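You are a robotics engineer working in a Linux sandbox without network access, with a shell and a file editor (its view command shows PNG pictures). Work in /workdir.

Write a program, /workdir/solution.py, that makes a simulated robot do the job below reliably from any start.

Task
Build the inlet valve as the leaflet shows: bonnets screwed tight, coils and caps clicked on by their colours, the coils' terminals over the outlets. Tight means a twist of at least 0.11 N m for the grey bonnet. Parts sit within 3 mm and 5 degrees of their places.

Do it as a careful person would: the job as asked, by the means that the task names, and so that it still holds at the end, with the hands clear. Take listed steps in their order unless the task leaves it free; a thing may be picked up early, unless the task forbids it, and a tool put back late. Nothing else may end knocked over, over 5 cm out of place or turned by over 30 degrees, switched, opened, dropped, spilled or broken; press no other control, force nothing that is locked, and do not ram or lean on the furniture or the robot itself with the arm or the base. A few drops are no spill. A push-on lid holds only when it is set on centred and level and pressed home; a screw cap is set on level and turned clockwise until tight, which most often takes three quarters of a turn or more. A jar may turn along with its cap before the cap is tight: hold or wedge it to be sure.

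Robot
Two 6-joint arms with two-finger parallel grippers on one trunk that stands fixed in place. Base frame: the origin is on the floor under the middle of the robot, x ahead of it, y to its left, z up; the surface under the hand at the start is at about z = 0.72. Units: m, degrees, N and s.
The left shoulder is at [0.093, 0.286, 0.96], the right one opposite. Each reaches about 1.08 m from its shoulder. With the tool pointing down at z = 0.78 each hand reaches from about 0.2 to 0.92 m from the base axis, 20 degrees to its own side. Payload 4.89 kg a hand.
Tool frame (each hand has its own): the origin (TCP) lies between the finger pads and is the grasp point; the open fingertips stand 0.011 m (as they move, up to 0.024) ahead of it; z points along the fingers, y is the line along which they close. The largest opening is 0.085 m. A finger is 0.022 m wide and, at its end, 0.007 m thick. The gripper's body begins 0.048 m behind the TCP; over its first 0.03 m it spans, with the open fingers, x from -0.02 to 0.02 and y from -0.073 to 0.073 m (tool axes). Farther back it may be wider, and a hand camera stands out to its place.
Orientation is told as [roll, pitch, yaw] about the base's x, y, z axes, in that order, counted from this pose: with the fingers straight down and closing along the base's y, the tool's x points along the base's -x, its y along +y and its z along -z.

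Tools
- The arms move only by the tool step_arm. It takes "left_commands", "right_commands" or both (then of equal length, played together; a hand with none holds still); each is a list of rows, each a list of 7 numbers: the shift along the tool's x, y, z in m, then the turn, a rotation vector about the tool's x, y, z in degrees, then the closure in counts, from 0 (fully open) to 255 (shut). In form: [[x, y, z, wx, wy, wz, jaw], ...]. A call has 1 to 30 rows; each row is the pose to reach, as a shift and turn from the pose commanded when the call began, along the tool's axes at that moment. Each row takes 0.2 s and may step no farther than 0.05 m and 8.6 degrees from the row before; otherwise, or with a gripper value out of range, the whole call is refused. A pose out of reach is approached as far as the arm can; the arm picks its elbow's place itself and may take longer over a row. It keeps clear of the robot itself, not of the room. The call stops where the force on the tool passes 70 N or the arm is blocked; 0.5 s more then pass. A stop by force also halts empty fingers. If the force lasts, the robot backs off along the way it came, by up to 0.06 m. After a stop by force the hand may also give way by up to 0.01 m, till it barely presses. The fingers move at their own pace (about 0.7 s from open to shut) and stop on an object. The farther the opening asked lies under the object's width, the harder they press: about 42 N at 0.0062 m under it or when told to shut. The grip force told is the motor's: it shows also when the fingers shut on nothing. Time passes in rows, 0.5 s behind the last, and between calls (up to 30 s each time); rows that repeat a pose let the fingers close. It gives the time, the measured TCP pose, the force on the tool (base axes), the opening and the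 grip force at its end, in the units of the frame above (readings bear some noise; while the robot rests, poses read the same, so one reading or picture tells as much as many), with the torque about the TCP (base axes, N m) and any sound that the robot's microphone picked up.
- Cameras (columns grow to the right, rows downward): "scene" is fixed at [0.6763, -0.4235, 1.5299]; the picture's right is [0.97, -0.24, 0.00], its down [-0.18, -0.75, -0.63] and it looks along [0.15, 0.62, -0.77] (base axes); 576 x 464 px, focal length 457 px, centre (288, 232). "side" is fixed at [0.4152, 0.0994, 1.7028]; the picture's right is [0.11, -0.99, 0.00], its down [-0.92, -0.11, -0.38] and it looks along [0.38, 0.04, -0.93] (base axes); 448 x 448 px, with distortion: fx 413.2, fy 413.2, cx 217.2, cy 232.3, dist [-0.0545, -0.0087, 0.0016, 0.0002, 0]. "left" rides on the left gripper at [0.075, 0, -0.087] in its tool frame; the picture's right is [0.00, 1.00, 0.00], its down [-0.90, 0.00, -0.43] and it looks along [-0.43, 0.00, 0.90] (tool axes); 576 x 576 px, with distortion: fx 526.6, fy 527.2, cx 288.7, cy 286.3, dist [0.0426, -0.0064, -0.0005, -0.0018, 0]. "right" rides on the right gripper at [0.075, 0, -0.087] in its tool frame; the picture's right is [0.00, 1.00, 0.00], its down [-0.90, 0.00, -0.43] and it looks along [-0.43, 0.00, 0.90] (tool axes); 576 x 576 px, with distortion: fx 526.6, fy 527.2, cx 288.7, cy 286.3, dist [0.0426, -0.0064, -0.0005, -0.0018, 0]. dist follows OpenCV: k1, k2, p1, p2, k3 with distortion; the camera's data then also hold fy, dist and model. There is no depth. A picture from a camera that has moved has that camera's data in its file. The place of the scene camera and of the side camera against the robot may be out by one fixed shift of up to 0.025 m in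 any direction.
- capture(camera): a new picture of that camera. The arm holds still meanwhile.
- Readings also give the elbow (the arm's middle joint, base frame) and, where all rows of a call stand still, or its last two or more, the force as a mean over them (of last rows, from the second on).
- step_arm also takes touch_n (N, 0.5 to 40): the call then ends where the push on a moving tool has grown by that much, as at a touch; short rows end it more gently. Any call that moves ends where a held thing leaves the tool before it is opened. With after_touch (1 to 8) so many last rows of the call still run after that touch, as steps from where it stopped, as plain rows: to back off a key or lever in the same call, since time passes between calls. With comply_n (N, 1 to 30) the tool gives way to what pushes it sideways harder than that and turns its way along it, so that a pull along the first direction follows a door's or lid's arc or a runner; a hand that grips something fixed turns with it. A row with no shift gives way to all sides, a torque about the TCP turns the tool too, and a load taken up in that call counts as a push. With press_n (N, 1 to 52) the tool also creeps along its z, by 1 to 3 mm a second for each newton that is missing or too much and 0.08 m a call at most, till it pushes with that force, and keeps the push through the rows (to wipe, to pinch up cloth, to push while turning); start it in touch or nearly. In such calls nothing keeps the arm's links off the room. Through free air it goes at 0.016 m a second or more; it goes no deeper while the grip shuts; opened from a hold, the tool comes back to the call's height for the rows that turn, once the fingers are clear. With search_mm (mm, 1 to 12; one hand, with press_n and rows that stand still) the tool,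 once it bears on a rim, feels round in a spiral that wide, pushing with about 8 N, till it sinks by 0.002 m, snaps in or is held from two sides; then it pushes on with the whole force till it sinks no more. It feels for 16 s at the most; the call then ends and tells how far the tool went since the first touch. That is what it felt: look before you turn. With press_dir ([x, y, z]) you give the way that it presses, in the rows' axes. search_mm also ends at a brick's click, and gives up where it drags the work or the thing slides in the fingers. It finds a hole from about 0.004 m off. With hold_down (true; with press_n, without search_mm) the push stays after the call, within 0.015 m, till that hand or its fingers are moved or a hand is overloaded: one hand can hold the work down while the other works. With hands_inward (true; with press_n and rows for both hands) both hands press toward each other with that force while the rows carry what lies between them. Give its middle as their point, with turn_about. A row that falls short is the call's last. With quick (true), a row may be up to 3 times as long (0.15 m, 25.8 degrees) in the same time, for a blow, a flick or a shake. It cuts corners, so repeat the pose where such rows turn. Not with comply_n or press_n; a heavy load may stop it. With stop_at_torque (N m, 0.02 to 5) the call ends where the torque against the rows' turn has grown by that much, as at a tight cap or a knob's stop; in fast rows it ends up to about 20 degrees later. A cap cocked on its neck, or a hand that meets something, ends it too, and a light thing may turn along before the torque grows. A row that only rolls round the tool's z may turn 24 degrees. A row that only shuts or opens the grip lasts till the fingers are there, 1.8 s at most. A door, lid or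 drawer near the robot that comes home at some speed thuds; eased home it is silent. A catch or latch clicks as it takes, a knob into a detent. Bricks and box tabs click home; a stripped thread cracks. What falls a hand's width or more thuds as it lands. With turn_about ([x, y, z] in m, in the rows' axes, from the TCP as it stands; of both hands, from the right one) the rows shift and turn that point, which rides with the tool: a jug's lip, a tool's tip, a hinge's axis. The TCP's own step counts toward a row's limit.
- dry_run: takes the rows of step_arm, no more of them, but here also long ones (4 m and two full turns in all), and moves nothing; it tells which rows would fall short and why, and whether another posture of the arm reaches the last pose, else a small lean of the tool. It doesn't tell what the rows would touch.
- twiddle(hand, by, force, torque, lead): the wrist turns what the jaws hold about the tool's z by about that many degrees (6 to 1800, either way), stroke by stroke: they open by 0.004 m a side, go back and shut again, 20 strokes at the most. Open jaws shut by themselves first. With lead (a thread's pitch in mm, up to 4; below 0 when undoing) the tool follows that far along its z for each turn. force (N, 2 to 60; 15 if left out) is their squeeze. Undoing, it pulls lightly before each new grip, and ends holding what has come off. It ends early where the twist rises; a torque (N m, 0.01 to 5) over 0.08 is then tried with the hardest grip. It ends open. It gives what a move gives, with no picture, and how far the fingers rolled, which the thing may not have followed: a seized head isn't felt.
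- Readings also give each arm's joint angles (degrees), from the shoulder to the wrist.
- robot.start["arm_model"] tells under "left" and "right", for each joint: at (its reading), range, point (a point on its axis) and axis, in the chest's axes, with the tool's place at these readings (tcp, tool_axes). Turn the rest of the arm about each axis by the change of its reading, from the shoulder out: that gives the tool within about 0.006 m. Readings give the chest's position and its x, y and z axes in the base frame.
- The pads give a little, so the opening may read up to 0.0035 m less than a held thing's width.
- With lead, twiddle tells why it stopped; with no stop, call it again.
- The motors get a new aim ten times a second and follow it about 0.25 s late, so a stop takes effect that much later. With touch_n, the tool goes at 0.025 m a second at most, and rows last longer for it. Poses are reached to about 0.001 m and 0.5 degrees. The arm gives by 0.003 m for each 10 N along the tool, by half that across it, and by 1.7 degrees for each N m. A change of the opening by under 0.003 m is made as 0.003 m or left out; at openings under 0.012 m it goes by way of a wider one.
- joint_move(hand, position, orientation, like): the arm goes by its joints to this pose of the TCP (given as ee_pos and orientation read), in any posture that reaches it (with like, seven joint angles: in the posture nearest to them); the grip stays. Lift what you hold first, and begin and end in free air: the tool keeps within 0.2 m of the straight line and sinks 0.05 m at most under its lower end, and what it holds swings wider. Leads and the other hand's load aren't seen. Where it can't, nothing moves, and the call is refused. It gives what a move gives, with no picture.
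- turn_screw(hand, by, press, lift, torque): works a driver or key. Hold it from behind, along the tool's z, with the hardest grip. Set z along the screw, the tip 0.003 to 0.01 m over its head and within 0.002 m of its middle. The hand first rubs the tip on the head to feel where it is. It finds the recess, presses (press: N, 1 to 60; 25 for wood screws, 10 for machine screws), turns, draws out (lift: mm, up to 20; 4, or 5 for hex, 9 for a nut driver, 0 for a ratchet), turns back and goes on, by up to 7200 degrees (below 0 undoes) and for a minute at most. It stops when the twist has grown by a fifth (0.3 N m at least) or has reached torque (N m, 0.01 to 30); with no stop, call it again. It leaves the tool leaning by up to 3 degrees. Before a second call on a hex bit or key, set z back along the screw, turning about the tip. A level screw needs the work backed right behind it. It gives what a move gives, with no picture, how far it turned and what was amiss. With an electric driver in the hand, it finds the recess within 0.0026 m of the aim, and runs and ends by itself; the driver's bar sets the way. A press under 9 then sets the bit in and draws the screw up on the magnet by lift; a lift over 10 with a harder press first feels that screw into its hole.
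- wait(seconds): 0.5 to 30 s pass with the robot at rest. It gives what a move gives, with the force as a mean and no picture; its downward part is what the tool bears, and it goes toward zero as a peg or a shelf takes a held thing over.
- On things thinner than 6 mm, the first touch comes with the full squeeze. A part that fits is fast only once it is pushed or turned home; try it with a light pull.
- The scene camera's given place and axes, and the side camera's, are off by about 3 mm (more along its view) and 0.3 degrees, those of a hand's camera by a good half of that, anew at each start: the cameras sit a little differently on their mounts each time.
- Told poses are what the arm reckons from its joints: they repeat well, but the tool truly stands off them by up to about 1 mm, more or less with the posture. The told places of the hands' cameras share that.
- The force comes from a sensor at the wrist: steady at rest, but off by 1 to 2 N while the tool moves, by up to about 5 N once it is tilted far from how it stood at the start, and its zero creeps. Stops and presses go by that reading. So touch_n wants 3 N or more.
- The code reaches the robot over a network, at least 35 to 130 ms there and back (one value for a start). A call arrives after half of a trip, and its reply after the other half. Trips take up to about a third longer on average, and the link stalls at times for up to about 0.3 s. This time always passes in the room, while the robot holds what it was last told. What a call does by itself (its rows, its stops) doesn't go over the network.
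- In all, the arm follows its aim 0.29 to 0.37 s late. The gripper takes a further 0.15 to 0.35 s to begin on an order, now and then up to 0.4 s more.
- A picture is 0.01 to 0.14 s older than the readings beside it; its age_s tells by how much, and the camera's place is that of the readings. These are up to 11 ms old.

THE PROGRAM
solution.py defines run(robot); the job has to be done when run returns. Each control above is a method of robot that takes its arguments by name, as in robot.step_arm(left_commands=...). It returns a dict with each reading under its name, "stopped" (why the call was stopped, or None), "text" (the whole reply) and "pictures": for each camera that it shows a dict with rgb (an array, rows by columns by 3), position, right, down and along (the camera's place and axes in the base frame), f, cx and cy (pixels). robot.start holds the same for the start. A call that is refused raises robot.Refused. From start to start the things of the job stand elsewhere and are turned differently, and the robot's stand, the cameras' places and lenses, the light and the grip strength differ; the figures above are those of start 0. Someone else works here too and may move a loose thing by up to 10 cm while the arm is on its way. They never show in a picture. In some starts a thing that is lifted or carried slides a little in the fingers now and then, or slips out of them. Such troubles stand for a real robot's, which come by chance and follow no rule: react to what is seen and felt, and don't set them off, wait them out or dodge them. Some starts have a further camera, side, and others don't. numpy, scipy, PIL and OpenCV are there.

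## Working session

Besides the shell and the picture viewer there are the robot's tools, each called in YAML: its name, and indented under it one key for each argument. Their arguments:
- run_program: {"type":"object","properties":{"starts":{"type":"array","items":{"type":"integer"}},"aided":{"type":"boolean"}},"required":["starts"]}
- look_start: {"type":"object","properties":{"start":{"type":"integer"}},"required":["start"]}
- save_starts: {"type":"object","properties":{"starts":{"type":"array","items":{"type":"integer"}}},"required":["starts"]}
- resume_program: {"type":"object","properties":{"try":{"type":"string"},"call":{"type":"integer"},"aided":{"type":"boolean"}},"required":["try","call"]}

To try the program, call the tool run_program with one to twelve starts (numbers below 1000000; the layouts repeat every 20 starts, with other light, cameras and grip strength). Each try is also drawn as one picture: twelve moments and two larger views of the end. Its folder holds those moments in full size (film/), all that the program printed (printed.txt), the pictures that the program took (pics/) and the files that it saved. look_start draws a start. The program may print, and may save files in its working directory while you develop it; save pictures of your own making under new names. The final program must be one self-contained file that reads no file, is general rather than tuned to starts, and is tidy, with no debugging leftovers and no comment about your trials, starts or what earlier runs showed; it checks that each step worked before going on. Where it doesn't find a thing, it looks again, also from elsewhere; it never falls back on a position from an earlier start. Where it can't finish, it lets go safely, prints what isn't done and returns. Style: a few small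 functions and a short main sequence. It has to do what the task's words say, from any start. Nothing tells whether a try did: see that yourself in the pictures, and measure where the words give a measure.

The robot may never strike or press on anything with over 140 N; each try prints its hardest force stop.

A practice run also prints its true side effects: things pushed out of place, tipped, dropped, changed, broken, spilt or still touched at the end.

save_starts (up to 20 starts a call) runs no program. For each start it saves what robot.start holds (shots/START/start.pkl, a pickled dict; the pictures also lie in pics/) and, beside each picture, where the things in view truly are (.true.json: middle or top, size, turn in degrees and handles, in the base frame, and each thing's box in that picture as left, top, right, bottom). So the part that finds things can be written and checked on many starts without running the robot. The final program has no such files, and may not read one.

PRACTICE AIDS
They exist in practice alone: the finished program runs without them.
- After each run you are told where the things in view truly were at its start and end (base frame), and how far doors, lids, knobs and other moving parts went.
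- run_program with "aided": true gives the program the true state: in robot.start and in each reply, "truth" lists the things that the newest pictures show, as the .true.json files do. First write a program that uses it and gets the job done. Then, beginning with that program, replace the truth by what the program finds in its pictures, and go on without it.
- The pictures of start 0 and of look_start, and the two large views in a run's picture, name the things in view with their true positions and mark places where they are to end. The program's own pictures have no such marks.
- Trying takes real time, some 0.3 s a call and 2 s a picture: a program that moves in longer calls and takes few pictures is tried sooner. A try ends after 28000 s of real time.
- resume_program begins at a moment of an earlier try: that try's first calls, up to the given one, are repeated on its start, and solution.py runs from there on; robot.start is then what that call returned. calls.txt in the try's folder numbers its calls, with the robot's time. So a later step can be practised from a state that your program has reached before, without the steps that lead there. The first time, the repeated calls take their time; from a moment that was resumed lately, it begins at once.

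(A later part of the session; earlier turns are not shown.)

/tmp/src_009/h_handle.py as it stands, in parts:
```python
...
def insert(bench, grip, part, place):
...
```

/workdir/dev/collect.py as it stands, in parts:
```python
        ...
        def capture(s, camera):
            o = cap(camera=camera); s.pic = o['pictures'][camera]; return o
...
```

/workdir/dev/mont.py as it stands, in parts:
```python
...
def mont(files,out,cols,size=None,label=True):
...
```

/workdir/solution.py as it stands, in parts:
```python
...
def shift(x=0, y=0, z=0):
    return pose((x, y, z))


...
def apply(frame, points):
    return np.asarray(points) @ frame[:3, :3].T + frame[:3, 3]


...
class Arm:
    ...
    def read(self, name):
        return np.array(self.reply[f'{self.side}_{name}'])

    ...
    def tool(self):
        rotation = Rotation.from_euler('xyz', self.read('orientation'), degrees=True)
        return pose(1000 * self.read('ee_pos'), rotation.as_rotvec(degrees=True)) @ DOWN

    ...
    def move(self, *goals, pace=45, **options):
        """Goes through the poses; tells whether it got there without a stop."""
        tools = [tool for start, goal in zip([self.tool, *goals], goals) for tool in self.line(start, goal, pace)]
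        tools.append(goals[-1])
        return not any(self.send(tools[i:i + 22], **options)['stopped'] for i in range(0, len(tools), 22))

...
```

```bash
cd /workdir && sed -n 880,1309p solution.py
```

```text
    return places[room > 1][costs[room > 1].argmin()] if (room > 1).any() else None


def seats_for(arm, target):
    return arm.valve @ target.pose @ [turn(z=yaw) for yaw in range(0, 360, target.kind.period or 15)]


def spot_for(bench, grip, part, turned, yaws=range(0, 360, 30)):
    """A pose on the bare table, in both arms' reach, in which the part can be left turned so, or None."""
    rest, balls = part.kind.shape.resting(pose(turn=turn_of(turned))), hand_balls(grip.width)
    if lean_of(rest @ grip.tool) > MOST_LEAN or (apply(rest @ grip.tool, balls[:, :3])[:, 2] < balls[:, 3] + 1).any():
        return None
    spots = [spot for spot in apply(grip.arm.valve, STAGING)
             if all(norm(spot - other.middle) > 75 for other in bench.loose if other is not part)]
    spots.sort(key=lambda spot: norm(spot[:2] - (600, 0)))
    places = [pose(spot, (0, 0, yaw)) for spot in spots[:16] for yaw in yaws] @ rest
    if part.kind is COIL:   # the next grip is from the side of its terminals, so they must not face the valve
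        places = places[places[:, 0, 0] > -0.1]
    return best_place(bench, grip, part, places)


def spot_to_lie(bench, grip, part):
    """A spot where the part lies crosswise, ready to be stood up; a coil lies with its terminals up."""
    if part.kind is COIL:
        return spot_for(bench, grip, part, turn(y=90), range(90, 271, 30))
    spin = np.degrees(np.arctan2(grip.tool[1, 2], grip.tool[0, 2]))
    return spot_for(bench, grip, part, turn(y=part.kind.lying) @ turn(z=-spin), [90 * grip.arm.sign])


def plan(bench, part, target):
    """A grip, the pose to take the part to, and whether that is its seat or a spot to take it anew; or None."""
    for arm in bench.nearest_first(part.middle):
        for grip in grips_on(bench, arm, part, straight=True):
            if (place := best_place(bench, grip, part, seats_for(arm, target))) is not None:
                return grip, place, True
    grips = [grip for arm in bench.arms for grip in grips_on(bench, arm, part, straight=False)]
    for turned, grip in product((turn(), None, turn(y=180), part.pose), sorted(grips, key=lambda grip: grip.cost)):
        place = spot_to_lie(bench, grip, part) if turned is None else spot_for(bench, grip, part, turned)
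        if place is not None:
            return grip, place, False
    return None


def strokes(arm, part, yaw, length):
    """Ways in which the shut fingers can slide a part so far in that direction, as rows of the tool's poses."""
    shape, way = part.kind.shape, turn(z=yaw)[:3, 0]
    foot = apply(part.pose, shape.creases[:, :3])[:, 2].min()
    for (height, lean), spin in product([(3, 0), (11, 0), (9, 20)], range(0, 360, 90)):
        tips = [shift(*(*part.middle[:2], foot + height) + along * way) for along in range(-60, length, 2)]
        tools = tips @ turn(y=-lean) @ turn(z=yaw + spin) @ DOWN @ shift(z=-tip_depth(0))
        gaps = clearance(arm, tools, 0, [(shape, part.pose)])
        touch = np.argmax(gaps < 1)
        if touch and gaps.min() < 0 and arm.reaches(tools).all():
            yield tools[touch - 1:touch + length // 2 + 1]


def plan_push(bench, arm, part, target):
    """For a part that is hemmed in: where the shut fingers start, and the shift after which it can be taken.

    They may brush the rag, but as little as can be."""
    things, pushes = bench.obstacles(arm), []
    hard = [(shape, frame) for shape, frame in things if shape is not RAG]
    points = apply(part.pose, part.kind.shape.creases[:, :3]) + (0, 0, 2)
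    for length, yaw in product((30, 50, 80), range(0, 360, 15)):
        way = length * turn(z=yaw)[:3, 0]
        swept = points + np.linspace(0, way, 16)[:, None]
        gaps = np.array([shape.distance(apply(inv(frame), swept)).min(1) for shape, frame in things])
        if (gaps > gaps[:, :1].clip(max=0) - 0.5).all():
            for tools in strokes(arm, part, yaw, length):
                if clearance(arm, tools, 0, hard).min() > 1:
                    cost = length + lean_of(tools[0]) - 5 * clearance(arm, tools, 0, things).min()
                    pushes.append((cost + bench.doubts(tools)[0], tools[0], way))
    for _, start, way in sorted(pushes, key=lambda push: push[0]):
        if plan(bench, Part(part.kind, part.colour, shift(*0.75 * way) @ part.pose), target):
            return start, shift(*way)
    raise Mishap('there is no way to take it')


# ---------------------------------------------------------------- looking

AIMS = np.array([turn(*lean) @ turn(z=yaw) @ DOWN for yaw in range(0, 360, 15)
                 for lean in grid(*[range(-36, 37, 12)] * 2) if norm(lean) < 40])


def look(bench, arm, point, ahead, earlier=(), side=(0, 0)):
    """A picture of a point that is so far ahead of the tool, from a given side or another than the earlier ones."""
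    tools = shift(*point) @ AIMS @ shift(z=-ahead)
    tools = tools[arm.reaches(tools) & (clearance(arm, tools, WIDE_OPEN, bench.obstacles(arm)) > 12)]
    if not len(tools):
        if ahead > 400:
            raise Mishap('a place is out of sight')
        return look(bench, arm, point, ahead + 40, earlier)
    eyes = (tools @ EYE)[:, :3]
    cost = lean_of(tools) + 0.1 * abs(arm.roll(tools)) - 100 * tools[:, :2, 0] @ side
    for view in earlier:
        cost += 3 * np.maximum(0, 42 - np.degrees(norm(unit(eyes - point) - unit(view.eye - point), axis=1)))
    for shape, frame in bench.obstacles(arm):
        if shape.distance(apply(inv(frame), point)) > 3:
            cost += 200 * (shape.cast(apply(inv(frame), point), apply(inv(frame), eyes)) < 1).any(0)
    bench.other(arm).park()
    arm.opening = WIDE_OPEN
    if not arm.travel(tools[cost.argmin()]):
        raise Mishap('the hand met something')
    return arm.view()


def measure_valve(bench, arm):
    """Finds the valve near where the arm takes it to be, feels its height, and calibrates the camera on it."""
    shifts = grid(*[range(-40, 41, 2)] * 2)
    for ahead in (200, 260, 320):
        views = [look(bench, arm, apply(arm.valve, (10, 0, 20)), ahead)]
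        _, valve = best_match(VALVE_MARKS, None, [arm.valve @ turn(z=a) for a in range(-8, 9, 2)], views, shifts)[0]
        valve = settle(VALVE_MARKS, valve, views, (5, 5, 3, 0, 0, 3))
        if match(VALVE_MARKS, None, valve, views)[0] > LIKELY:
            break
        shifts = 1.5 * shifts
    else:
        raise Mishap('the valve body is not to be seen')
    arm.valve, arm.white = valve, white_of(views[0], valve)
    for ahead in (150, 70, 70):
        views.append(look(bench, arm, apply(valve, (10, 0, BLOCK_TOP)), ahead, views[-2:]))
    arm.opening = 0
    arm.travel(valve @ shift(0, 32 * arm.sign, BLOCK_TOP + tip_depth(0) + 10) @ DOWN)
    arm.move(arm.tool @ shift(z=18), pace=1.5, touch_n=4)
    arm.press(6)
    valve[2, 3] = arm.tool[2, 3] - tip_depth(0) - BLOCK_TOP
    arm.valve, arm.mount = calibrate(valve, views), views[0].mount


def find_valve(bench, pictures):
    """Lets each arm measure the valve for itself, starting from where the first pictures show the mat."""
    valve = find_mat([View(picture) for picture in pictures])
    for arm in bench.arms:
        arm.valve = valve
        measure_valve(bench, arm)
        valve = arm.valve


def take_stock(bench, arm, views):
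    """Brings the list of loose parts up to date with what these pictures show."""
    def gone(part):
        shape = part.kind.shape
        showing = [view for view in views if view.shows(apply(part.pose, shape.creases[:, :3])).mean() > 0.8]
        return showing and match(shape, part.colour, part.pose, showing, grid(*[range(-2, 3)] * 2)).max() < 0.25

    for view in views:
        view.hide(bench.built(arm))
    known = [part for part in bench.loose if not gone(part)]
    bench.loose = find_parts(bench.wanted, views, arm.valve, known, bench.lost)


def survey(bench, wide=False):
    """Looks over the mat and round it or, if wide, over the whole table."""
    stations = grid([125, -30, -185, -280][:3 + wide], [100, 330, 520][:2 + wide]) + 50 * bench.aside
    bench.loose = []
    for arm in bench.arms[::-1]:
        points = apply(arm.valve, stations * (1, arm.sign, 1))
        take_stock(bench, arm, [look(bench, arm, point, 220, side=(-1, 0)) for point in points])


def close_views(bench, arm, part):
    """Two near pictures of a part from different sides. One in which something hides it is taken anew."""
    views, scores, shifts = [], [], grid(*[range(-16, 17)] * 2)
    for end in (1, -1, 0, 0):
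        if len(views) < 2 or sorted(scores)[-2] < 0.6 * max(scores):
            side = end * part.pose[:2, :3] @ part.kind.ends + 0.4 * bench.aside[:2]
            views.append(look(bench, arm, part.middle, 75, views, side))
            scores.append(match(part.kind.shape, part.colour, part.pose, views[-1:], shifts).max())
    return [views[i] for i in np.argsort(scores)[-2:]]


def look_closely(bench, part):
    """The part as near pictures show it, or None if it is not there."""
    def there():
        return next((found for found in bench.like(part)
                     if found.score > LIKELY and norm(found.middle - part.middle) < 25), None)

    arm = bench.nearest_first(part.middle)[0]
    views = close_views(bench, arm, part)
    bench.loose.remove(part)
    take_stock(bench, arm, views)
    if over(PLATE, arm.valve, part.middle):
        perched = [found for found in search_perched(part, views, arm.valve)
                   if not any(overlap(found, other) for other in bench.lookalikes(arm, part))]
        bench.loose = distinct(bench.loose + perched)
    elif not there():       # its colour may merge with a neighbour's
        bench.loose = distinct(bench.loose + search_resting(part, part.middle, views, arm.valve))
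    return there()


def sits(bench, arm, target):
    """Whether two pictures show a part upright in its seat."""
    shape, seat = target.kind.shape, arm.valve @ target.pose
    views = [arm.view()]
    views.append(look(bench, arm, apply(seat, (0, 0, shape.height)), 75, views))
    views = [view.hide(bench.built(arm)) for view in views]
    seat = settle(shape, seat, views, (1, 1, 0.3, 0, 0, 0), (2, 1.3, 0.8, 0.5))
    colour = target.colour if target.kind is STRAINER else None     # a strainer's edges are faint
    return match(shape, colour, seat, views)[0] > (0.3 if target.kind is PLUNGER else 0.44)


def check_seats(bench):
    """Strikes off any laid-in part that nothing covers and that no longer sits in its seat."""
    arm = bench.arms[0]
    for target in bench.fitted[::-1]:
        middles = [part.middle for part in bench.fitted] + [apply(inv(arm.valve), part.middle) for part in bench.loose]
        covered = any(norm(off[:2]) < 20 and off[2] > 0 for off in middles - target.middle)
        if target.kind in LAID_IN and not covered:
            look(bench, arm, apply(arm.valve, target.middle), 75)
            bench.fitted.remove(target)
            if sits(bench, arm, target):
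                bench.fitted.append(target)


def look_on_valve(bench, target):
    """Seeks a dropped part in its seat, and wherever else over the valve its colour shows most."""
    arm, shape, views, heat = bench.arms[0], target.kind.shape, [], 0
    points = apply(arm.valve, grid(range(-50, 76, 5), range(-95, 96, 5), range(15, 90, 5)))
    for solid, frame in bench.built(arm):
        points = points[solid.distance(apply(inv(frame), points)) > 0.7 * shape.half[0, 0]]
    for _ in range(3):
        views.append(look(bench, arm, points.mean(0), 130, views, bench.aside[:2]))
        view = views[-1].hide([(part.kind.shape, part.pose) for part in bench.lookalikes(arm, target)])
        tint = sample(blur(view.tint(target.colour), 1.5 * shape.half[0, 0]), view.project(points)[None])
        heat = heat + tint * view.shows(2 * points - view.eye)
    for point in (apply(arm.valve, target.middle), points[heat.argmax()]):
        bench.loose.append(Part(target.kind, target.colour, shift(*point - shape.centre), 1))
        if found := look_closely(bench, bench.loose[-1]):
            found.score = 1     # it is taken before the others of its sort
            return


def look_again(bench, target, attempt):
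    """After a mishap: looks over the bench, each time from other places, and over the valve."""
    bench.lost.add(target.name)
    bench.aside = turn(z=135 * attempt)[:3, 0]
    survey(bench, wide=attempt > 1)
    if attempt > 1 or bench.short_of(target):
        look_on_valve(bench, target)
    if not bench.short_of(target):      # else it may lie on a seat and hide what is in it
        check_seats(bench)


# ---------------------------------------------------------------- handling

TIGHT, LEAD = 0.16, 2       # the bonnets' twist in N m, with a margin over what is asked; their thread's pitch
MOST_ATTEMPTS = 8


def holding(grip, part):
    return (0.6 * part.kind.holds[0][1] < grip.arm.width < grip.width + 2.5) and grip.arm.read('gripper_force') > 1


def pick_up(bench, grip, part):
    arm, shape = grip.arm, part.kind.shape
    bench.other(arm).park()
    bench.loose.remove(part)
    arm.opening = grip.width + grip.leeway
    if not arm.travel(part.pose @ grip.tool @ shift(z=-RUN_UP)):
        raise Mishap('the hand met something')
    view = arm.view().hide(bench.built(arm) + bench.lying_about())
    frame = settle(shape, part.pose, [view], (0.7, 0.7, 0.2, 0, 0, 0), (1.5, 1, 0.5))
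    score = max(match(shape, colour, frame, [view])[0] for colour in (part.colour, None))   # shadow dims colours
    if view.edges(shape, frame)[3] > 0.5 and score < 0.3:
        raise Mishap('it has moved')
    tool = frame @ grip.tool
    arm.move(tool @ shift(z=5 - RUN_UP), tool, pace=5, touch_n=6)
    if norm(arm.tool[:3, 3] - tool[:3, 3]) > 2.5:
        raise Mishap('the fingers met something')
    arm.grip(grip.width - part.kind.squeeze)
    if not holding(grip, part):
        raise Mishap('the jaws missed it')
    x, _, z = (inv(tool) @ arm.tool)[:3, 3]
    grip.tool = grip.tool @ shift(x, 0, z)


def carry(grip, part, place):
    arrived = grip.arm.travel(place @ grip.tool)
    if not holding(grip, part):
        raise Mishap('it slipped out')
    if not arrived:
        raise Mishap('the hand met something')


def let_go(grip):
    grip.arm.grip(grip.width + LEEWAY)
    grip.arm.move(grip.arm.tool @ shift(z=-RUN_UP), pace=12)


def set_down(bench, grip, part, place):
    carry(grip, part, shift(z=15) @ place)
    grip.arm.move(shift(z=-3) @ place @ grip.tool, pace=1.5, touch_n=3)
    let_go(grip)
    bench.loose.append(Part(part.kind, part.colour, place, 1))


def enter(bench, grip, part, place):
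    """Brings a part over its seat, looks where that is now, and lowers the part in or on to it."""
    arm, kind = grip.arm, part.kind
    carry(grip, part, shift(z=kind.entry - kind.seat + 12) @ place)
    view = arm.view().hide(bench.built(arm)[1:] + [(kind.shape, arm.tool @ inv(grip.tool))])
    valve = settle(VALVE_MARKS, arm.valve, [view], (0.7, 0.7, 0, 0, 0, 0.4), (2, 1.3, 0.8, 0.5))
    home, arm.valve, arm.heard = valve @ inv(arm.valve) @ place @ grip.tool, valve, ''
    arm.move(shift(z=kind.entry - kind.seat + 9) @ home)
    arm.move(shift(z=-1) @ home, pace=2, touch_n=5)
    for options in ({}, {'search_mm': 4}):
        if not holding(grip, part) and not arm.clicked:
            raise Mishap('it slipped out')
        arm.press(kind.push, **options)
        if arm.tool[2, 3] - home[2, 3] < kind.slack or arm.clicked:
            return
    raise Mishap('it does not go in')


def screw_tight(grip):
    """Turns a bonnet till the wrist feels it tight. One that binds early or never takes is taken off again."""
    arm, turned, tight = grip.arm, 0, False
    for _ in range(4):
        if not tight:
            reply = arm.call('twiddle', hand=arm.side, by=1800, force=30, torque=TIGHT, lead=LEAD)
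            turned, tight = turned + reply.get('fingers rolled', 0), 'rose to the torque' in str(reply['stopped'])
    if not tight or turned < 720:
        arm.call('twiddle', hand=arm.side, by=-min(turned + 360, 1800), force=30, lead=-LEAD)
        arm.grip(grip.width - BONNET.squeeze)
        raise Mishap('its thread does not take')


def clicks(arm, forces):
    for force in forces:
        if not arm.clicked:
            arm.press(force)
    return arm.clicked


def click_on(grip, part):
    """Presses a part home: from the grip as long as that holds, then with the fingertips on its top."""
    arm = grip.arm
    top = shift(z=part.kind.shape.height + tip_depth(20) - grip.tool[2, 3]) @ arm.tool
    if clicks(arm, (20, 28)):
        return
    let_go(grip)
    arm.grip(20)
    arm.move(shift(z=8) @ top)
    arm.move(shift(z=-8) @ top, pace=2, touch_n=5)
    if not clicks(arm, (36, 44, 52, 52)):
        let_go(grip)
        raise Mishap('it does not click')


def push_free(bench, part, target):
    """Slides a part away from what hems it in."""
    arm = bench.nearest_first(part.middle)[0]
    bench.loose.remove(part)
    start, way = plan_push(bench, arm, part, target)
    arm.opening = 0
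    if not (arm.travel(start @ shift(z=-RUN_UP)) and arm.move(start, way @ start, pace=3, touch_n=6)):
        bench.failed.append(start)
        raise Mishap('the fingers met something')
    bench.loose.append(Part(part.kind, part.colour, way @ part.pose, 1))


def handle(bench, part, target):
    """Takes a part to its seat or, failing that, to a better spot. Tells whether it is fitted."""
    if not (planned := plan(bench, part, target)):
        push_free(bench, part, target)
        return False
    grip, place, final = planned
    try:
        pick_up(bench, grip, part)
        if not final:
            set_down(bench, grip, part, place)
            return False
        enter(bench, grip, part, place)
        if part.kind is BONNET:
            screw_tight(grip)
        elif part.kind in CLICKED_ON:
            click_on(grip, part)
    except Mishap:
        bench.failed.append(part.pose @ grip.tool)
        if holding(grip, part) and (spot := spot_for(bench, grip, part, place)) is not None:
            set_down(bench, grip, part, spot)
        else:
            let_go(grip)
        raise
    let_go(grip)
    if part.kind in CLICKED_ON and not grip.arm.clicked:
        raise Mishap('it came off again')
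    if part.kind in LAID_IN and not sits(bench, grip.arm, target):
        raise Mishap('it does not sit right')
    return True


def fetch(bench, target):
    """Fits the likeliest part of the target's sort, by way of other spots where it has to."""
    for _ in range(10):
        parts = bench.like(target)
        if parts and (part := look_closely(bench, parts[0])) and handle(bench, part, target):
            return
    raise Mishap('none is at hand')


def build(bench):
    """Fits the parts in the leaflet's order. After a mishap it looks over everything, and tries again."""
    mishaps = Counter()
    while bench.wanted:
        target = bench.wanted[0]
        try:
            fetch(bench, target)
            bench.fitted.append(target)
            bench.aside = np.zeros(3)
        except Mishap as mishap:
            print(f'{target.name}: {mishap}')
            mishaps[target] += 1
            if mishaps[target] == MOST_ATTEMPTS:
                raise Mishap(f'could not fit the {target.name}') from None
            with suppress(Mishap):
                look_again(bench, target, mishaps[target])


def run(robot):
    bench = Bench(robot)
    try:
        find_valve(bench, robot.start['pictures'].values())
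        survey(bench)
        build(bench)
    except Mishap as mishap:
        print(f'Stopped: {mishap}. Not fitted:', ', '.join(part.name for part in bench.wanted))
    for arm in bench.arms:
        with suppress(Mishap):
            arm.park()
```

View /workdir/runs/026_start158/film.png

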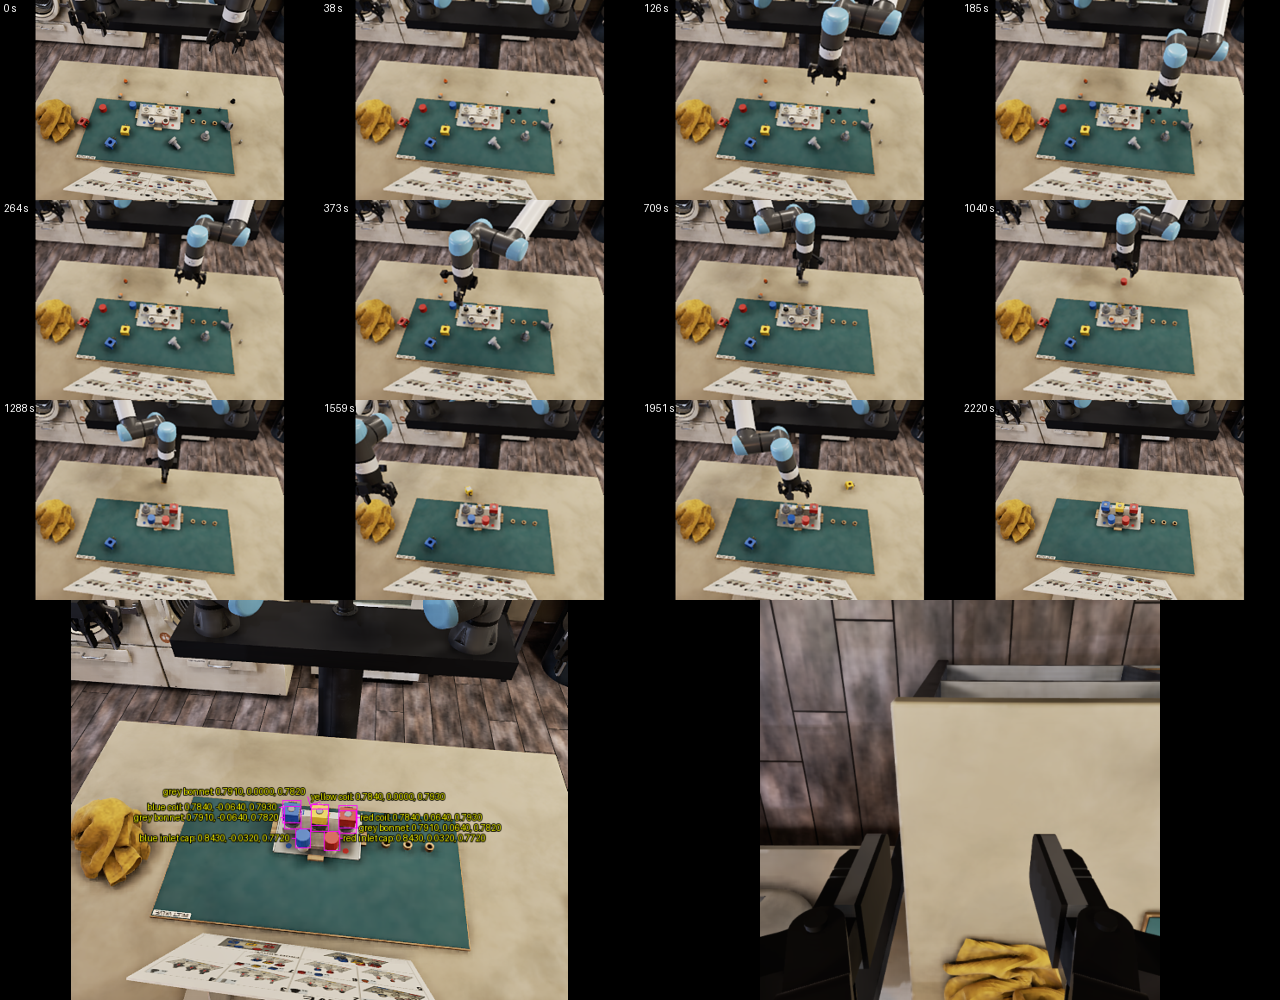

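```bash
cd /workdir && ls runs/026_start158 && ls runs/026_start158/pics | wc -l && head -5 runs/026_start158/calls.txt | cut -c1-300 && wc -l runs/026_start158/calls.txt && ls dev dev/keep && cat build.sh
```

```text
calls.txt
film
film.png
pics
printed.txt
solution.py
502
1 3.1 s step_arm
2 5.9 s step_arm
3 6.0 s capture
4 11.2 s step_arm
5 11.3 s capture
786 runs/026_start158/calls.txt
dev:
base.py
cal.pkl
cal0.npy
close.pkl
collect.py
drop21.pkl
ed.py
keep
lib.py
lint.py
m1.py
m2.py
m3.py
m4.py
m5.py
meas.py
mk21.py
mkresume.py
mont.py
note.py
pairs.py
prep.py
runlib.py
scene.py
stuck22.pkl
sv18.pkl
t1.py
t10.py
t11.py
t12.py
t13.py
t14.py
t15.py
t16.py
t17.py
t18.py
t19.py
t2.py
t20.py
t21.py
t22.py
t23.py
t24.py
t25.py
t26.py
t27.py
t28.py
t29.py
t3.py
t30.py
t31.py
t32.py
t33.py
t34.py
t35.py
t36.py
t37.py
t38.py
t39.py
t4.py
t40.py
t41.py
t42.py
t5.py
t6.py
t7.py
t8.py
t9.py
t_b.py
t_b2.py
t_cal.py
t_close.py
t_coil.py
t_col.py
t_find.py
t_mat.py
t_pl.py
t_plan.py
t_seed.py
t_sv.py
util.py
x_dry.py
x_head.py
x_juggle.py
x_stress.py
x_stress2.py

dev/keep:
solution_025.py
src_020
src_021
src_023
src_025
#!/bin/sh
cd /workdir
if [ "$1" = final ]; then cat src/[a-h]_*.py | grep -v '#dbg' > solution.py; else cat src/[a-h]_*.py dev/note.py > solution.py; fi
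python3 -c "import ast;ast.parse(open('solution.py').read())"; wc -l solution.py
```

```bash
cd /workdir && awk '$2>1200' runs/026_start158/calls.txt | awk '{printf "%s:%s:%s ", $1,$2,substr($4,1,1); if (NF>4) {printf "[";for(i=5;i<=NF;i++) printf "%s ",$i; printf "] "}}' | fold -w 200; echo; ls runs/026_start158/pics | sed -n '200,215p'; cat dev/mont.py; cat dev/runlib.py; cat dev/note.py; cat dev/mkresume.py
```

```text
406:1201.2:s 407:1203.3:s 408:1204.9:s 409:1206.5:s 410:1209.3:s 411:1209.5:c 412:1211.8:s 413:1211.9:c 414:1214.2:s 415:1214.3:c 416:1217.5:s 417:1217.7:c 418:1220.0:s 419:1220.1:c 420:1222.4:s 421:1
222.5:c 422:1240.8:s 423:1245.5:s 424:1245.7:c 425:1248.0:s 426:1248.1:c 427:1250.4:s 428:1250.5:c 429:1253.8:s 430:1253.9:c 431:1256.2:s 432:1256.3:c 433:1258.5:s 434:1258.7:c 435:1264.2:s 436:1268.8
:s 437:1268.9:c 438:1272.2:s 439:1272.3:c 440:1278.1:s 441:1278.2:c 442:1281.5:s 443:1283.0:s 444:1287.6:s 445:1291.2:s 446:1292.8:s 447:1294.3:s 448:1299.2:s 449:1299.3:c 450:1302.6:s 451:1302.7:c 45
2:1308.0:s 453:1308.2:c 454:1311.3:s 455:1313.1:s 456:1314.7:s 457:1316.3:s 458:1317.9:s 459:1322.3:s 460:1322.4:c 461:1324.5:s 462:1324.6:c 463:1326.9:s 464:1327.0:c 465:1329.1:s 466:1329.2:c 467:133
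2.9:s 468:1333.2:c 469:1335.4:s 470:1335.6:c 471:1337.8:s 472:1337.9:c 473:1340.0:s 474:1340.2:c 475:1343.6:s 476:1343.7:c 477:1346.0:s 478:1346.1:c 479:1348.4:s 480:1348.5:c 481:1350.6:s 482:1350.7:c
 483:1382.7:s 484:1387.1:s 485:1387.2:c 486:1389.3:s 487:1389.4:c 488:1391.7:s 489:1391.8:c 490:1393.9:s 491:1394.0:c 492:1397.7:s 493:1397.8:c 494:1400.0:s 495:1400.2:c 496:1402.5:s 497:1402.6:c 498:
1404.7:s 499:1404.8:c 500:1408.5:s 501:1408.6:c 502:1410.9:s 503:1411.0:c 504:1413.2:s 505:1413.4:c 506:1415.4:s 507:1415.5:c 508:1424.8:s 509:1424.9:c 510:1427.6:s 511:1427.8:c 512:1431.2:s 513:1431.
4:c 514:1436.1:s 515:1441.3:s 516:1441.4:c 517:1446.3:s 518:1446.5:c 519:1449.8:s 520:1449.9:c 521:1478.9:s 522:1479.0:c 523:1484.3:s 524:1484.4:c 525:1513.1:s 526:1517.3:s 527:1517.4:c 528:1520.5:s 5
29:1520.7:c 530:1527.7:s 531:1533.1:s 532:1533.2:c 533:1536.2:s 534:1538.0:s 535:1541.9:s 536:1543.5:s 537:1545.0:s 538:1548.9:s 539:1549.0:c 540:1551.0:s 541:1551.2:c 542:1553.4:s 543:1553.6:c 544:15
55.7:s 545:1555.8:c 546:1559.2:s 547:1559.4:c 548:1561.5:s 549:1561.6:c 550:1563.8:s 551:1564.0:c 552:1566.0:s 553:1566.2:c 554:1569.6:s 555:1569.8:c 556:1572.0:s 557:1572.1:c 558:1574.4:s 559:1574.5:
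c 560:1576.6:s 561:1576.7:c 562:1608.7:s 563:1612.9:s 564:1613.1:c 565:1615.2:s 566:1615.3:c 567:1617.6:s 568:1617.7:c 569:1619.8:s 570:1619.9:c 571:1623.4:s 572:1623.5:c 573:1625.6:s 574:1625.7:c 575
:1628.0:s 576:1628.1:c 577:1630.2:s 578:1630.3:c 579:1633.8:s 580:1634.0:c 581:1636.2:s 582:1636.4:c 583:1638.6:s 584:1638.8:c 585:1640.8:s 586:1640.9:c 587:1651.1:s 588:1651.2:c 589:1654.1:s 590:1654
.2:c 591:1656.9:s 592:1657.0:c 593:1662.1:s 594:1667.3:s 595:1668.9:s 596:1669.0:c 597:1674.3:s 598:1676.3:s 599:1676.4:c 600:1681.1:s 601:1681.2:c 602:1710.0:s 603:1715.4:s 604:1716.8:s 605:1716.9:c 
606:1722.2:s 607:1722.3:c 608:1751.9:s 609:1755.9:s 610:1756.0:c 611:1761.3:s 612:1762.9:s 613:1763.0:c 614:1770.5:s 615:1770.6:c 616:1773.6:s 617:1775.4:s 618:1778.6:s 619:1780.4:s 620:1782.0:s 621:1
785.2:s 622:1785.3:c 623:1787.6:s 624:1787.8:c 625:1790.1:s 626:1790.2:c 627:1792.3:s 628:1792.4:c 629:1796.1:s 630:1796.2:c 631:1798.5:s 632:1798.6:c 633:1800.9:s 634:1801.1:c 635:1803.1:s 636:1803.2
:c 637:1806.7:s 638:1806.9:c 639:1809.1:s 640:1809.2:c 641:1811.5:s 642:1811.7:c 643:1813.7:s 644:1813.9:c 645:1845.6:s 646:1849.9:s 647:1850.0:c 648:1852.3:s 649:1852.4:c 650:1854.7:s 651:1854.8:c 65
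2:1856.9:s 653:1857.0:c 654:1860.7:s 655:1860.8:c 656:1863.1:s 657:1863.2:c 658:1865.5:s 659:1865.6:c 660:1867.7:s 661:1867.8:c 662:1871.3:s 663:1871.4:c 664:1873.7:s 665:1873.8:c 666:1876.1:s 667:187
6.2:c 668:1878.2:s 669:1878.4:c 670:1892.3:s 671:1892.4:c 672:1895.1:s 673:1895.3:c 674:1898.8:s 675:1898.9:c 676:1903.6:s 677:1908.9:s 678:1910.5:s 679:1910.6:c 680:1916.0:s 681:1917.5:s 682:1917.6:c
 683:1920.6:s 684:1920.7:c 685:1951.3:s 686:1951.4:c 687:1956.7:s 688:1958.3:s 689:1958.4:c 690:1988.1:s 691:1991.7:s 692:1991.8:c 693:1996.7:s 694:1996.8:c 695:2005.7:s 696:2007.5:s 697:2007.6:c 698:
2010.6:s 699:2012.1:s 700:2017.3:s 701:2020.1:s 702:2023.4:s 703:2025.2:s 704:2026.8:s 705:2031.2:s 706:2035.4:s 707:2035.5:c 708:2038.8:s 709:2038.9:c 710:2045.9:s 711:2046.0:c 712:2049.2:s 713:2051.
0:s 714:2056.2:s 715:2057.6:s 716:2060.8:s 717:2062.6:s 718:2064.2:s 719:2069.4:s 720:2071.4:s 721:2071.5:c 722:2076.8:s 723:2078.4:s 724:2078.5:c 725:2083.1:s 726:2083.2:c 727:2086.3:s 728:2088.1:s 7
29:2090.9:s 730:2091.0:c 731:2092.6:s 732:2097.7:s 733:2100.0:s 734:2101.2:s 735:2103.6:s 736:2104.8:s 737:2107.2:s 738:2108.4:s 739:2109.8:s 740:2111.3:s 741:2113.1:s 742:2114.3:s 743:2116.3:s 744:21
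18.7:s 745:2119.7:s 746:2121.5:s 747:2123.1:s 748:2128.3:s 749:2129.3:s 750:2129.4:c 751:2134.8:s 752:2136.4:s 753:2136.5:c 754:2142.4:s 755:2142.5:c 756:2145.7:s 757:2147.3:s 758:2151.5:s 759:2154.7:
s 760:2156.5:s 761:2158.1:s 762:2162.5:s 763:2168.3:s 764:2169.2:s 765:2169.4:c 766:2174.7:s 767:2176.7:s 768:2176.8:c 769:2183.8:s 770:2188.2:s 771:2188.4:c 772:2191.4:s 773:2192.9:s 774:2195.7:s 775
:2195.9:c 776:2197.4:s 777:2202.2:s 778:2204.5:s 779:2205.7:s 780:2208.1:s 781:2209.3:s 782:2211.7:s 783:2212.8:s 784:2214.4:s 785:2216.0:s 786:2220.2:s 
382_left.png
384_left.json
384_left.png
386_left.json
386_left.png
391_left.json
391_left.png
404_right.json
404_right.png
406_right.json
406_right.png
409_right.json
409_right.png
414_right.json
414_right.png
426_right.json
import sys,cv2,numpy as np,glob,os
def mont(files,out,cols,size=None,label=True):
    ims=[]
    for f in files:
        im=cv2.imread(f) if isinstance(f,str) else f.copy()
        if size: im=cv2.resize(im,(size,int(size*im.shape[0]/im.shape[1])),interpolation=cv2.INTER_AREA if size<im.shape[1] else cv2.INTER_CUBIC)
        if label and isinstance(f,str): cv2.putText(im,os.path.basename(f)[:-4],(3,14),0,0.5,(255,0,255),1)
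        ims.append(im)
    h=max(i.shape[0] for i in ims);w=max(i.shape[1] for i in ims)
    ims=[cv2.copyMakeBorder(i,0,h-i.shape[0],0,w-i.shape[1],0) for i in ims]
    while len(ims)%cols: ims.append(np.zeros_like(ims[0]))
    cv2.imwrite(out,np.vstack([np.hstack(ims[i:i+cols]) for i in range(0,len(ims),cols)]))
if __name__=='__main__':
    mont(sys.argv[3:],'v/m.png',int(sys.argv[1]),int(sys.argv[2]))
from lib import *
def runlog(d):
    d='/workdir/runs/'+d
    L=pickle.load(open(d+'/log.pkl','rb')); P=[f for f in sorted(glob.glob(d+'/pics/*.png'),key=lambda f:int(os.path.basename(f).split('_')[0])) if not os.path.basename(f).startswith('000_')]
    for l,f in zip(L,P): l['file']=f
    return L
def view_of(l):
    return View(load(l['file']),l['mount'],l['white']).hide([(fingers(l['width']),l['tool'])])
def built_of(l,n=None):
    return [(VALVE,l['valve'])]+[(p.kind.shape,l['valve']@p.pose) for p in LEAFLET[:l['n'] if n is None else n]]
def sheet(ims,cols,f='/workdir/v/m.png'):
    ims=list(ims)
    while len(ims)%cols: ims.append(0*ims[0])
    cv2.imwrite(f,np.vstack([np.hstack(ims[i:i+cols]) for i in range(0,len(ims),cols)]))
def label(im,t):
    cv2.putText(im,t,(3,12),0,0.42,(0,255,255),1); return im


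def note(*items):
    with np.printoptions(precision=2, suppress=True):
        print(*[f'{i:.2f}' if isinstance(i, (float, np.floating)) else i for i in items], file=open('notes.txt', 'a'))


LOG = []


def logged_view(arm):
    import pickle
    reply = arm.robot.capture(camera=arm.side)
    view = View(reply['pictures'][arm.side], arm.mount, arm.white).hide([(fingers(arm.width), arm.tool)])
    view.log = dict(side=arm.side, mount=arm.mount, white=arm.white, valve=arm.valve, tool=arm.tool, width=arm.width, truth=reply.get('truth'), tag='', t=arm.reply['t'])
    LOG.append(view.log)
    pickle.dump(LOG, open('log.pkl', 'wb'))
    return view


def true_of(view, part, frame):
    c = apply(frame, part.kind.shape.centre - (7 * (part.kind is COIL), 0, 0))
    ts = [t for t in view.log['truth'] or [] if t['name'].endswith(part.kind.name)]
    if not ts:
        return ''
    t = min(ts, key=lambda t: norm(1000 * np.array(t['centre']) - c))
    d = 1000 * np.array(t['centre']) - c
    bad = norm(d) > 2.2 or abs(t['tilt'] - tilt_of(frame)) > 3
    return f"{'OFF' if bad else 'true'} {(d @ view.log['tool'][:3, :3]).round(1)} tilt {t['tilt']}/{tilt_of(frame):.0f}"


def trace(arm, control, arguments):
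    r = arm.reply
    odd = {k: str(v)[:160] for k, v in r.items() if v and (k in ('stopped', 'heard') or 'reach' in k) or 'leant' in k or 'hardest' in k}
    if 'touch_n' in arguments and 'changed by as much' in odd.get('stopped', ''):
        del odd['stopped']
    if odd:
        note('   !', r['t'], control, odd)


def stress(bench, grip, part, place):
    pass
"""mkresume.py RUN CALL : appends a run() that goes on from that call with the logged calibration"""
import sys,pickle,os
d='/workdir/runs/'+sys.argv[1]; t=float([l for l in open(d+'/calls.txt') if l.split()[0]==sys.argv[2]][0].split()[1])
L=pickle.load(open(d+'/log.pkl','rb')); n=[l['n'] for l in L if 'n' in l and l['t']>=t][0]
cal={l['side']:[l[k].tolist() for k in ('mount','white','valve')] for l in L if l['t']<=t and 'side' in l}
os.system('/workdir/build.sh')
open('/workdir/solution.py','a').write(f'''

def run(robot):
    robot.start.setdefault('arm_model', {{s: {{'point': [[0.06, g * 0.42, 0]]}} for s, g in (('left', 1), ('right', -1))}})
    bench = Bench(robot)
    for arm in bench.arms:
        arm.mount, arm.white, arm.valve = map(np.array, {cal}[arm.side])
    bench.fitted = LEAFLET[:{n}]
    survey(bench)
    del LEAFLET[{n+int(sys.argv[3])}:]
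    build(bench)
''')
print(t,n)
```

```bash
cd /workdir && python3 - <<'E'
import glob,os,sys
sys.path.insert(0,'dev')
from mont import mont
d='runs/026_start158'
P=[f for f in sorted(glob.glob(d+'/pics/*.png'),key=lambda f:int(os.path.basename(f).split('_')[0])) if not os.path.basename(f).startswith('000_')]
C=[l.split() for l in open(d+'/calls.txt') if 'capture' in l]
print(len(P),len(C))
m={int(c[0]):p for c,p in zip(C,P)}
print([ (l.split()[0],l.split()[1],l.split()[3][0]) for l in open(d+'/calls.txt')][385:410])
sel=[k for k in m if 396<=k<=406]+[437,439,441,449,451,453,527,529,532,610,613,615,692,694,697]
print(sel)
mont([m[k] for k in sel],'v/m.png',6,300)
E
```

```text
247 247
[('386', '1155.6', 's'), ('387', '1160.2', 's'), ('388', '1160.3', 'c'), ('389', '1161.8', 's'), ('390', '1166.6', 's'), ('391', '1169.0', 's'), ('392', '1170.2', 's'), ('393', '1172.5', 's'), ('394', '1173.7', 's'), ('395', '1175.3', 's'), ('396', '1176.9', 's'), ('397', '1182.1', 's'), ('398', '1183.5', 's'), ('399', '1183.6', 'c'), ('400', '1188.9', 's'), ('401', '1190.5', 's'), ('402', '1190.7', 'c'), ('403', '1196.2', 's'), ('404', '1196.3', 'c'), ('405', '1199.4', 's'), ('406', '1201.2', 's'), ('407', '1203.3', 's'), ('408', '1204.9', 's'), ('409', '1206.5', 's'), ('410', '1209.3', 's')]
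[399, 402, 404, 437, 439, 441, 449, 451, 453, 527, 529, 532, 610, 613, 615, 692, 694, 697]
```

View /workdir/v/m.png

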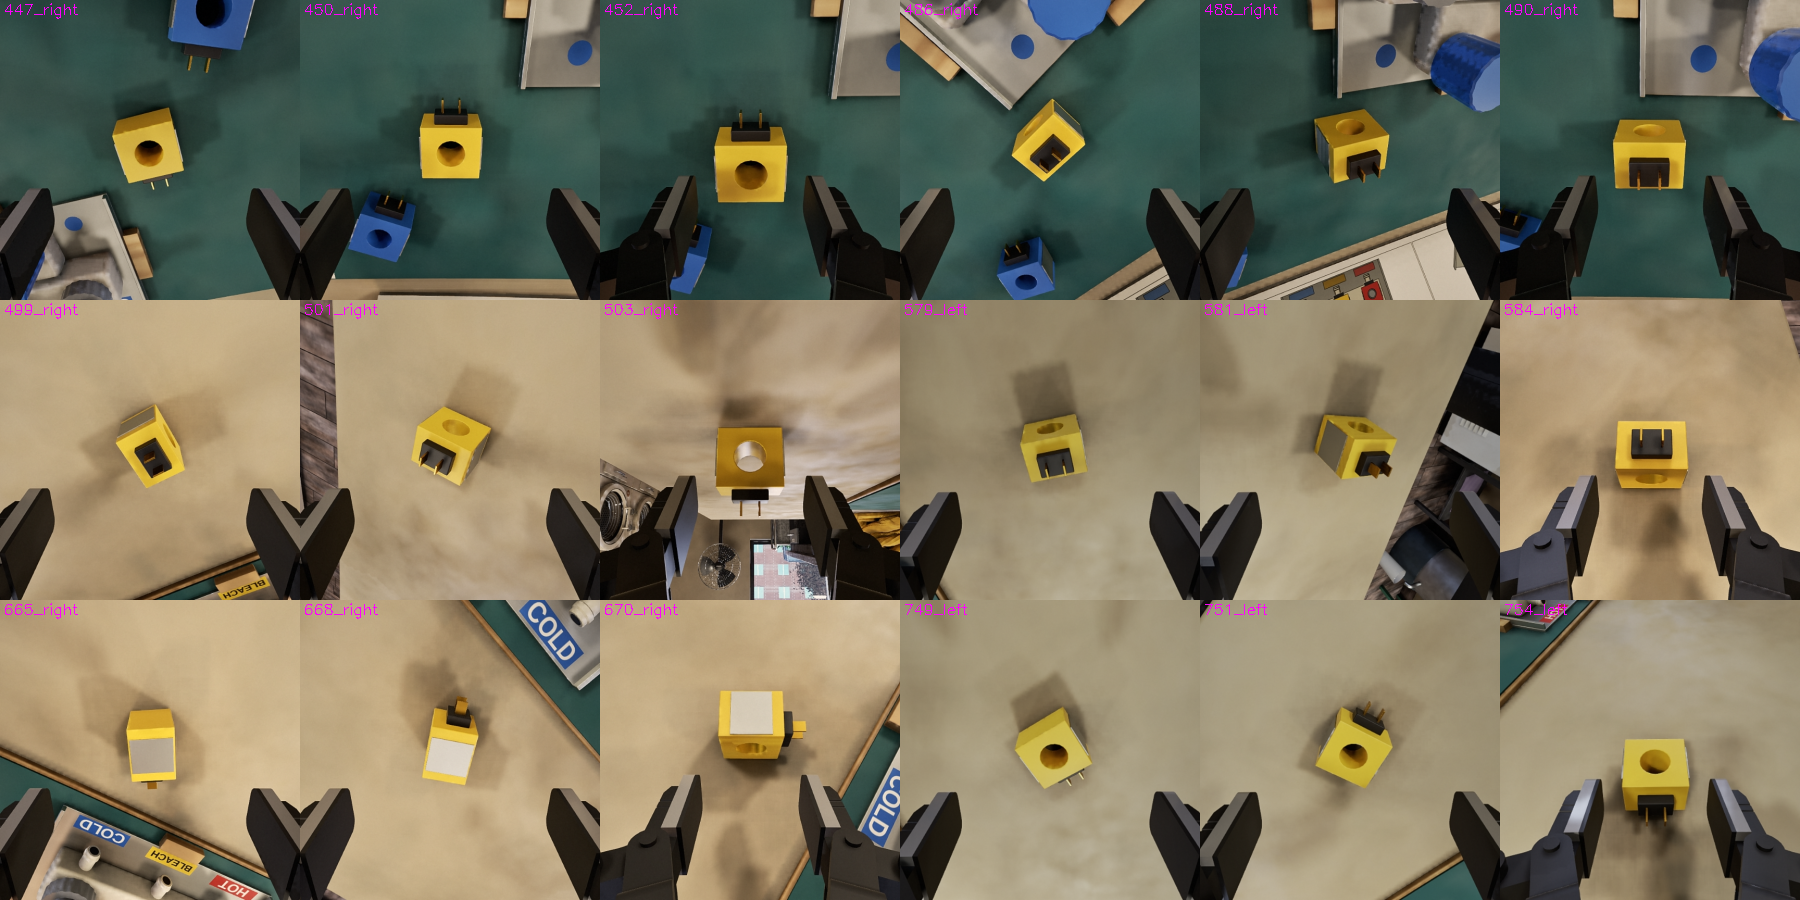

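```bash
cd /workdir && cmp solution.py dev/keep/solution_025.py && cp dev/keep/solution_025.py solution.py && cat >> solution.py <<'E'


def run(robot):
    robot.start.setdefault('arm_model', {s: {'point': [[0.06, g * 0.42, 0]]} for s, g in (('left', 1), ('right', -1))})
    print(robot.start['text'][:1500])
    print([t for t in robot.start.get('truth') or [] if 'yellow coil' in t['name']])
E
```

```text
(no output)
```

resume_program:
  try: "026_start158"
  call: 456
  aided: true

```text
start 158: the program ran to its end; ended at 1315 s after 0 calls; force stops 0; side effects: none; picture: runs/027_start158/film.png
truly, at the start (base frame, m): black diaphragm middle [0.764, 0.133, 0.737], turned 17.0 degrees; steel plunger middle [0.652, 0.128, 0.735], turned -18.0 degrees; black diaphragm middle [0.756, 0.188, 0.737], turned -44.0 degrees; steel plunger middle [0.895, 0.366, 0.735], turned 2.0 degrees; black diaphragm middle [0.669, 0.359, 0.729], turned 130.0 degrees; steel plunger middle [0.737, 0.286, 0.743], turned 99.0 degrees; orange inlet strainer middle [0.695, -0.211, 0.729], turned 84.0 degrees; orange inlet strainer middle [0.597, -0.204, 0.733], turned -111.0 degrees; grey bonnet middle [0.939, 0.083, 0.742], turned 139.0 degrees; red coil middle [0.877, -0.337, 0.74], turned 161.0 degrees; grey bonnet middle [0.888, 0.212, 0.754], turned -90.0 degrees; yellow coil middle [0.891, -0.142, 0.741], turned -90.0 degrees; grey bonnet middle [0.819, 0.307, 0.742], turned -40.0 degrees; blue coil middle [0.958, -0.19, 0.741], turned -112.0 degrees; red inlet cap middle [0.791, -0.273, 0.742], turned 149.0 degrees; blue inlet cap middle [0.758, -0.134, 0.742], turned 69.0 degrees
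truly, at the end (base frame, m): black diaphragm middle [0.791, -0.064, 0.765], turned 78.0 degrees; steel plunger middle [0.792, 0.064, 0.78], turned 102.0 degrees; black diaphragm middle [0.792, 0.0, 0.765], turned -164.0 degrees; steel plunger middle [0.792, -0.064, 0.78], turned 92.0 degrees; black diaphragm middle [0.791, 0.064, 0.765], turned -123.0 degrees; steel plunger middle [0.792, 0.0, 0.78], turned -171.0 degrees; orange inlet strainer middle [0.843, -0.032, 0.767], turned -90.0 degrees; orange inlet strainer middle [0.843, 0.032, 0.767], turned 90.0 degrees; grey bonnet middle [0.791, -0.064, 0.782], turned -101.0 degrees; red coil middle [0.784, 0.064, 0.793], turned -90.0 degrees; grey bonnet middle [0.791, 0.064, 0.782], turned 21.0 degrees; yellow coil middle [0.581, 0.003, 0.744], turned -3.0 degrees; grey bonnet middle [0.791, 0.0, 0.782], turned -171.0 degrees; blue coil middle [0.959, -0.19, 0.741], turned -112.0 degrees; red inlet cap middle [0.843, 0.032, 0.772], turned -165.0 degrees; blue inlet cap middle [0.843, -0.032, 0.772], turned -157.0 degrees
t: 1314.7
left_ee_pos: [0.4698, 0.56, 0.989]
left_orientation: [-0.3, 0.1, 0.4]
left_wrist_force: [-0.4, 0.4, -0.8]
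left_moment: [-0.05, -0.07, 0.01]
left_grip_width: 0.0853
left_gripper_force: 0.1
left_joint angles: [-37.0, -6.7, 0.0, 119.3, 112.3, 89.8, -36.7]
left_elbow: [0.025, 0.3841, 1.3822]
right_ee_pos: [0.5804, 0.0169, 0.8803]
right_orientation: [-9.4, -44.6, -76.8]
right_wrist_force: [-2.0, 1.1, -4.0]
right_moment: [-0.52, -0.13, 0.16]
right_grip_width: 0.0274
right_gripper_force: 0.1
right_joint angles: [39.8, 51.5, 0.0, 56.2, 74.7, 123.0, 130.6]
right_elbow: [0.3109, -0.2008, 1.2241]
right joints allow a turn about the tool's z of: [40.0, -300.0]
chest position: [-0.0001, -0.0002, 0.96]
chest axes: [[1.0, 0.0, 0.0], [0.0, 1.0, 0.0], [0.0, 0.0, 1.0]]
stopped in row 5 (right hand): the held thing left the tool; the commanded pose is now the measured one
[{'name': 'yellow coil', 'centre': [0.581, 0.003, 0.744], 'size': [0.038, 0.048, 0.027], 'yaw': -3.0, 'tilt': 90, 'foot_top_z': [0.72, 0.768]}]
```

```bash
cd /workdir && cp dev/keep/solution_025.py solution.py && cat >> solution.py <<'E'


def run(robot):
    robot.start.setdefault('arm_model', {s: {'point': [[0.06, g * 0.42, 0]]} for s, g in (('left', 1), ('right', -1))})
    arm = Arm(robot, 'right')
    arm.opening = 27.6
    def tell(tag):
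        r = robot.capture(camera='right')
        c = [t for t in r.get('truth') or [] if 'yellow coil' in t['name']]
        print(tag, arm.tool[:3, 3].round(1), arm.width, arm.read('gripper_force'), arm.read('wrist_force'), arm.reply['stopped'],
              c and (apply(inv(arm.tool), 1000 * np.array(c[0]['centre'])).round(1), c[0]['tilt']))
    tell('gripped')
    for dz in (5, 10, 30, 60, 40):
        arm.move(shift(z=dz) @ arm.tool)
        tell(dz)
E
```

```text
(no output)
```

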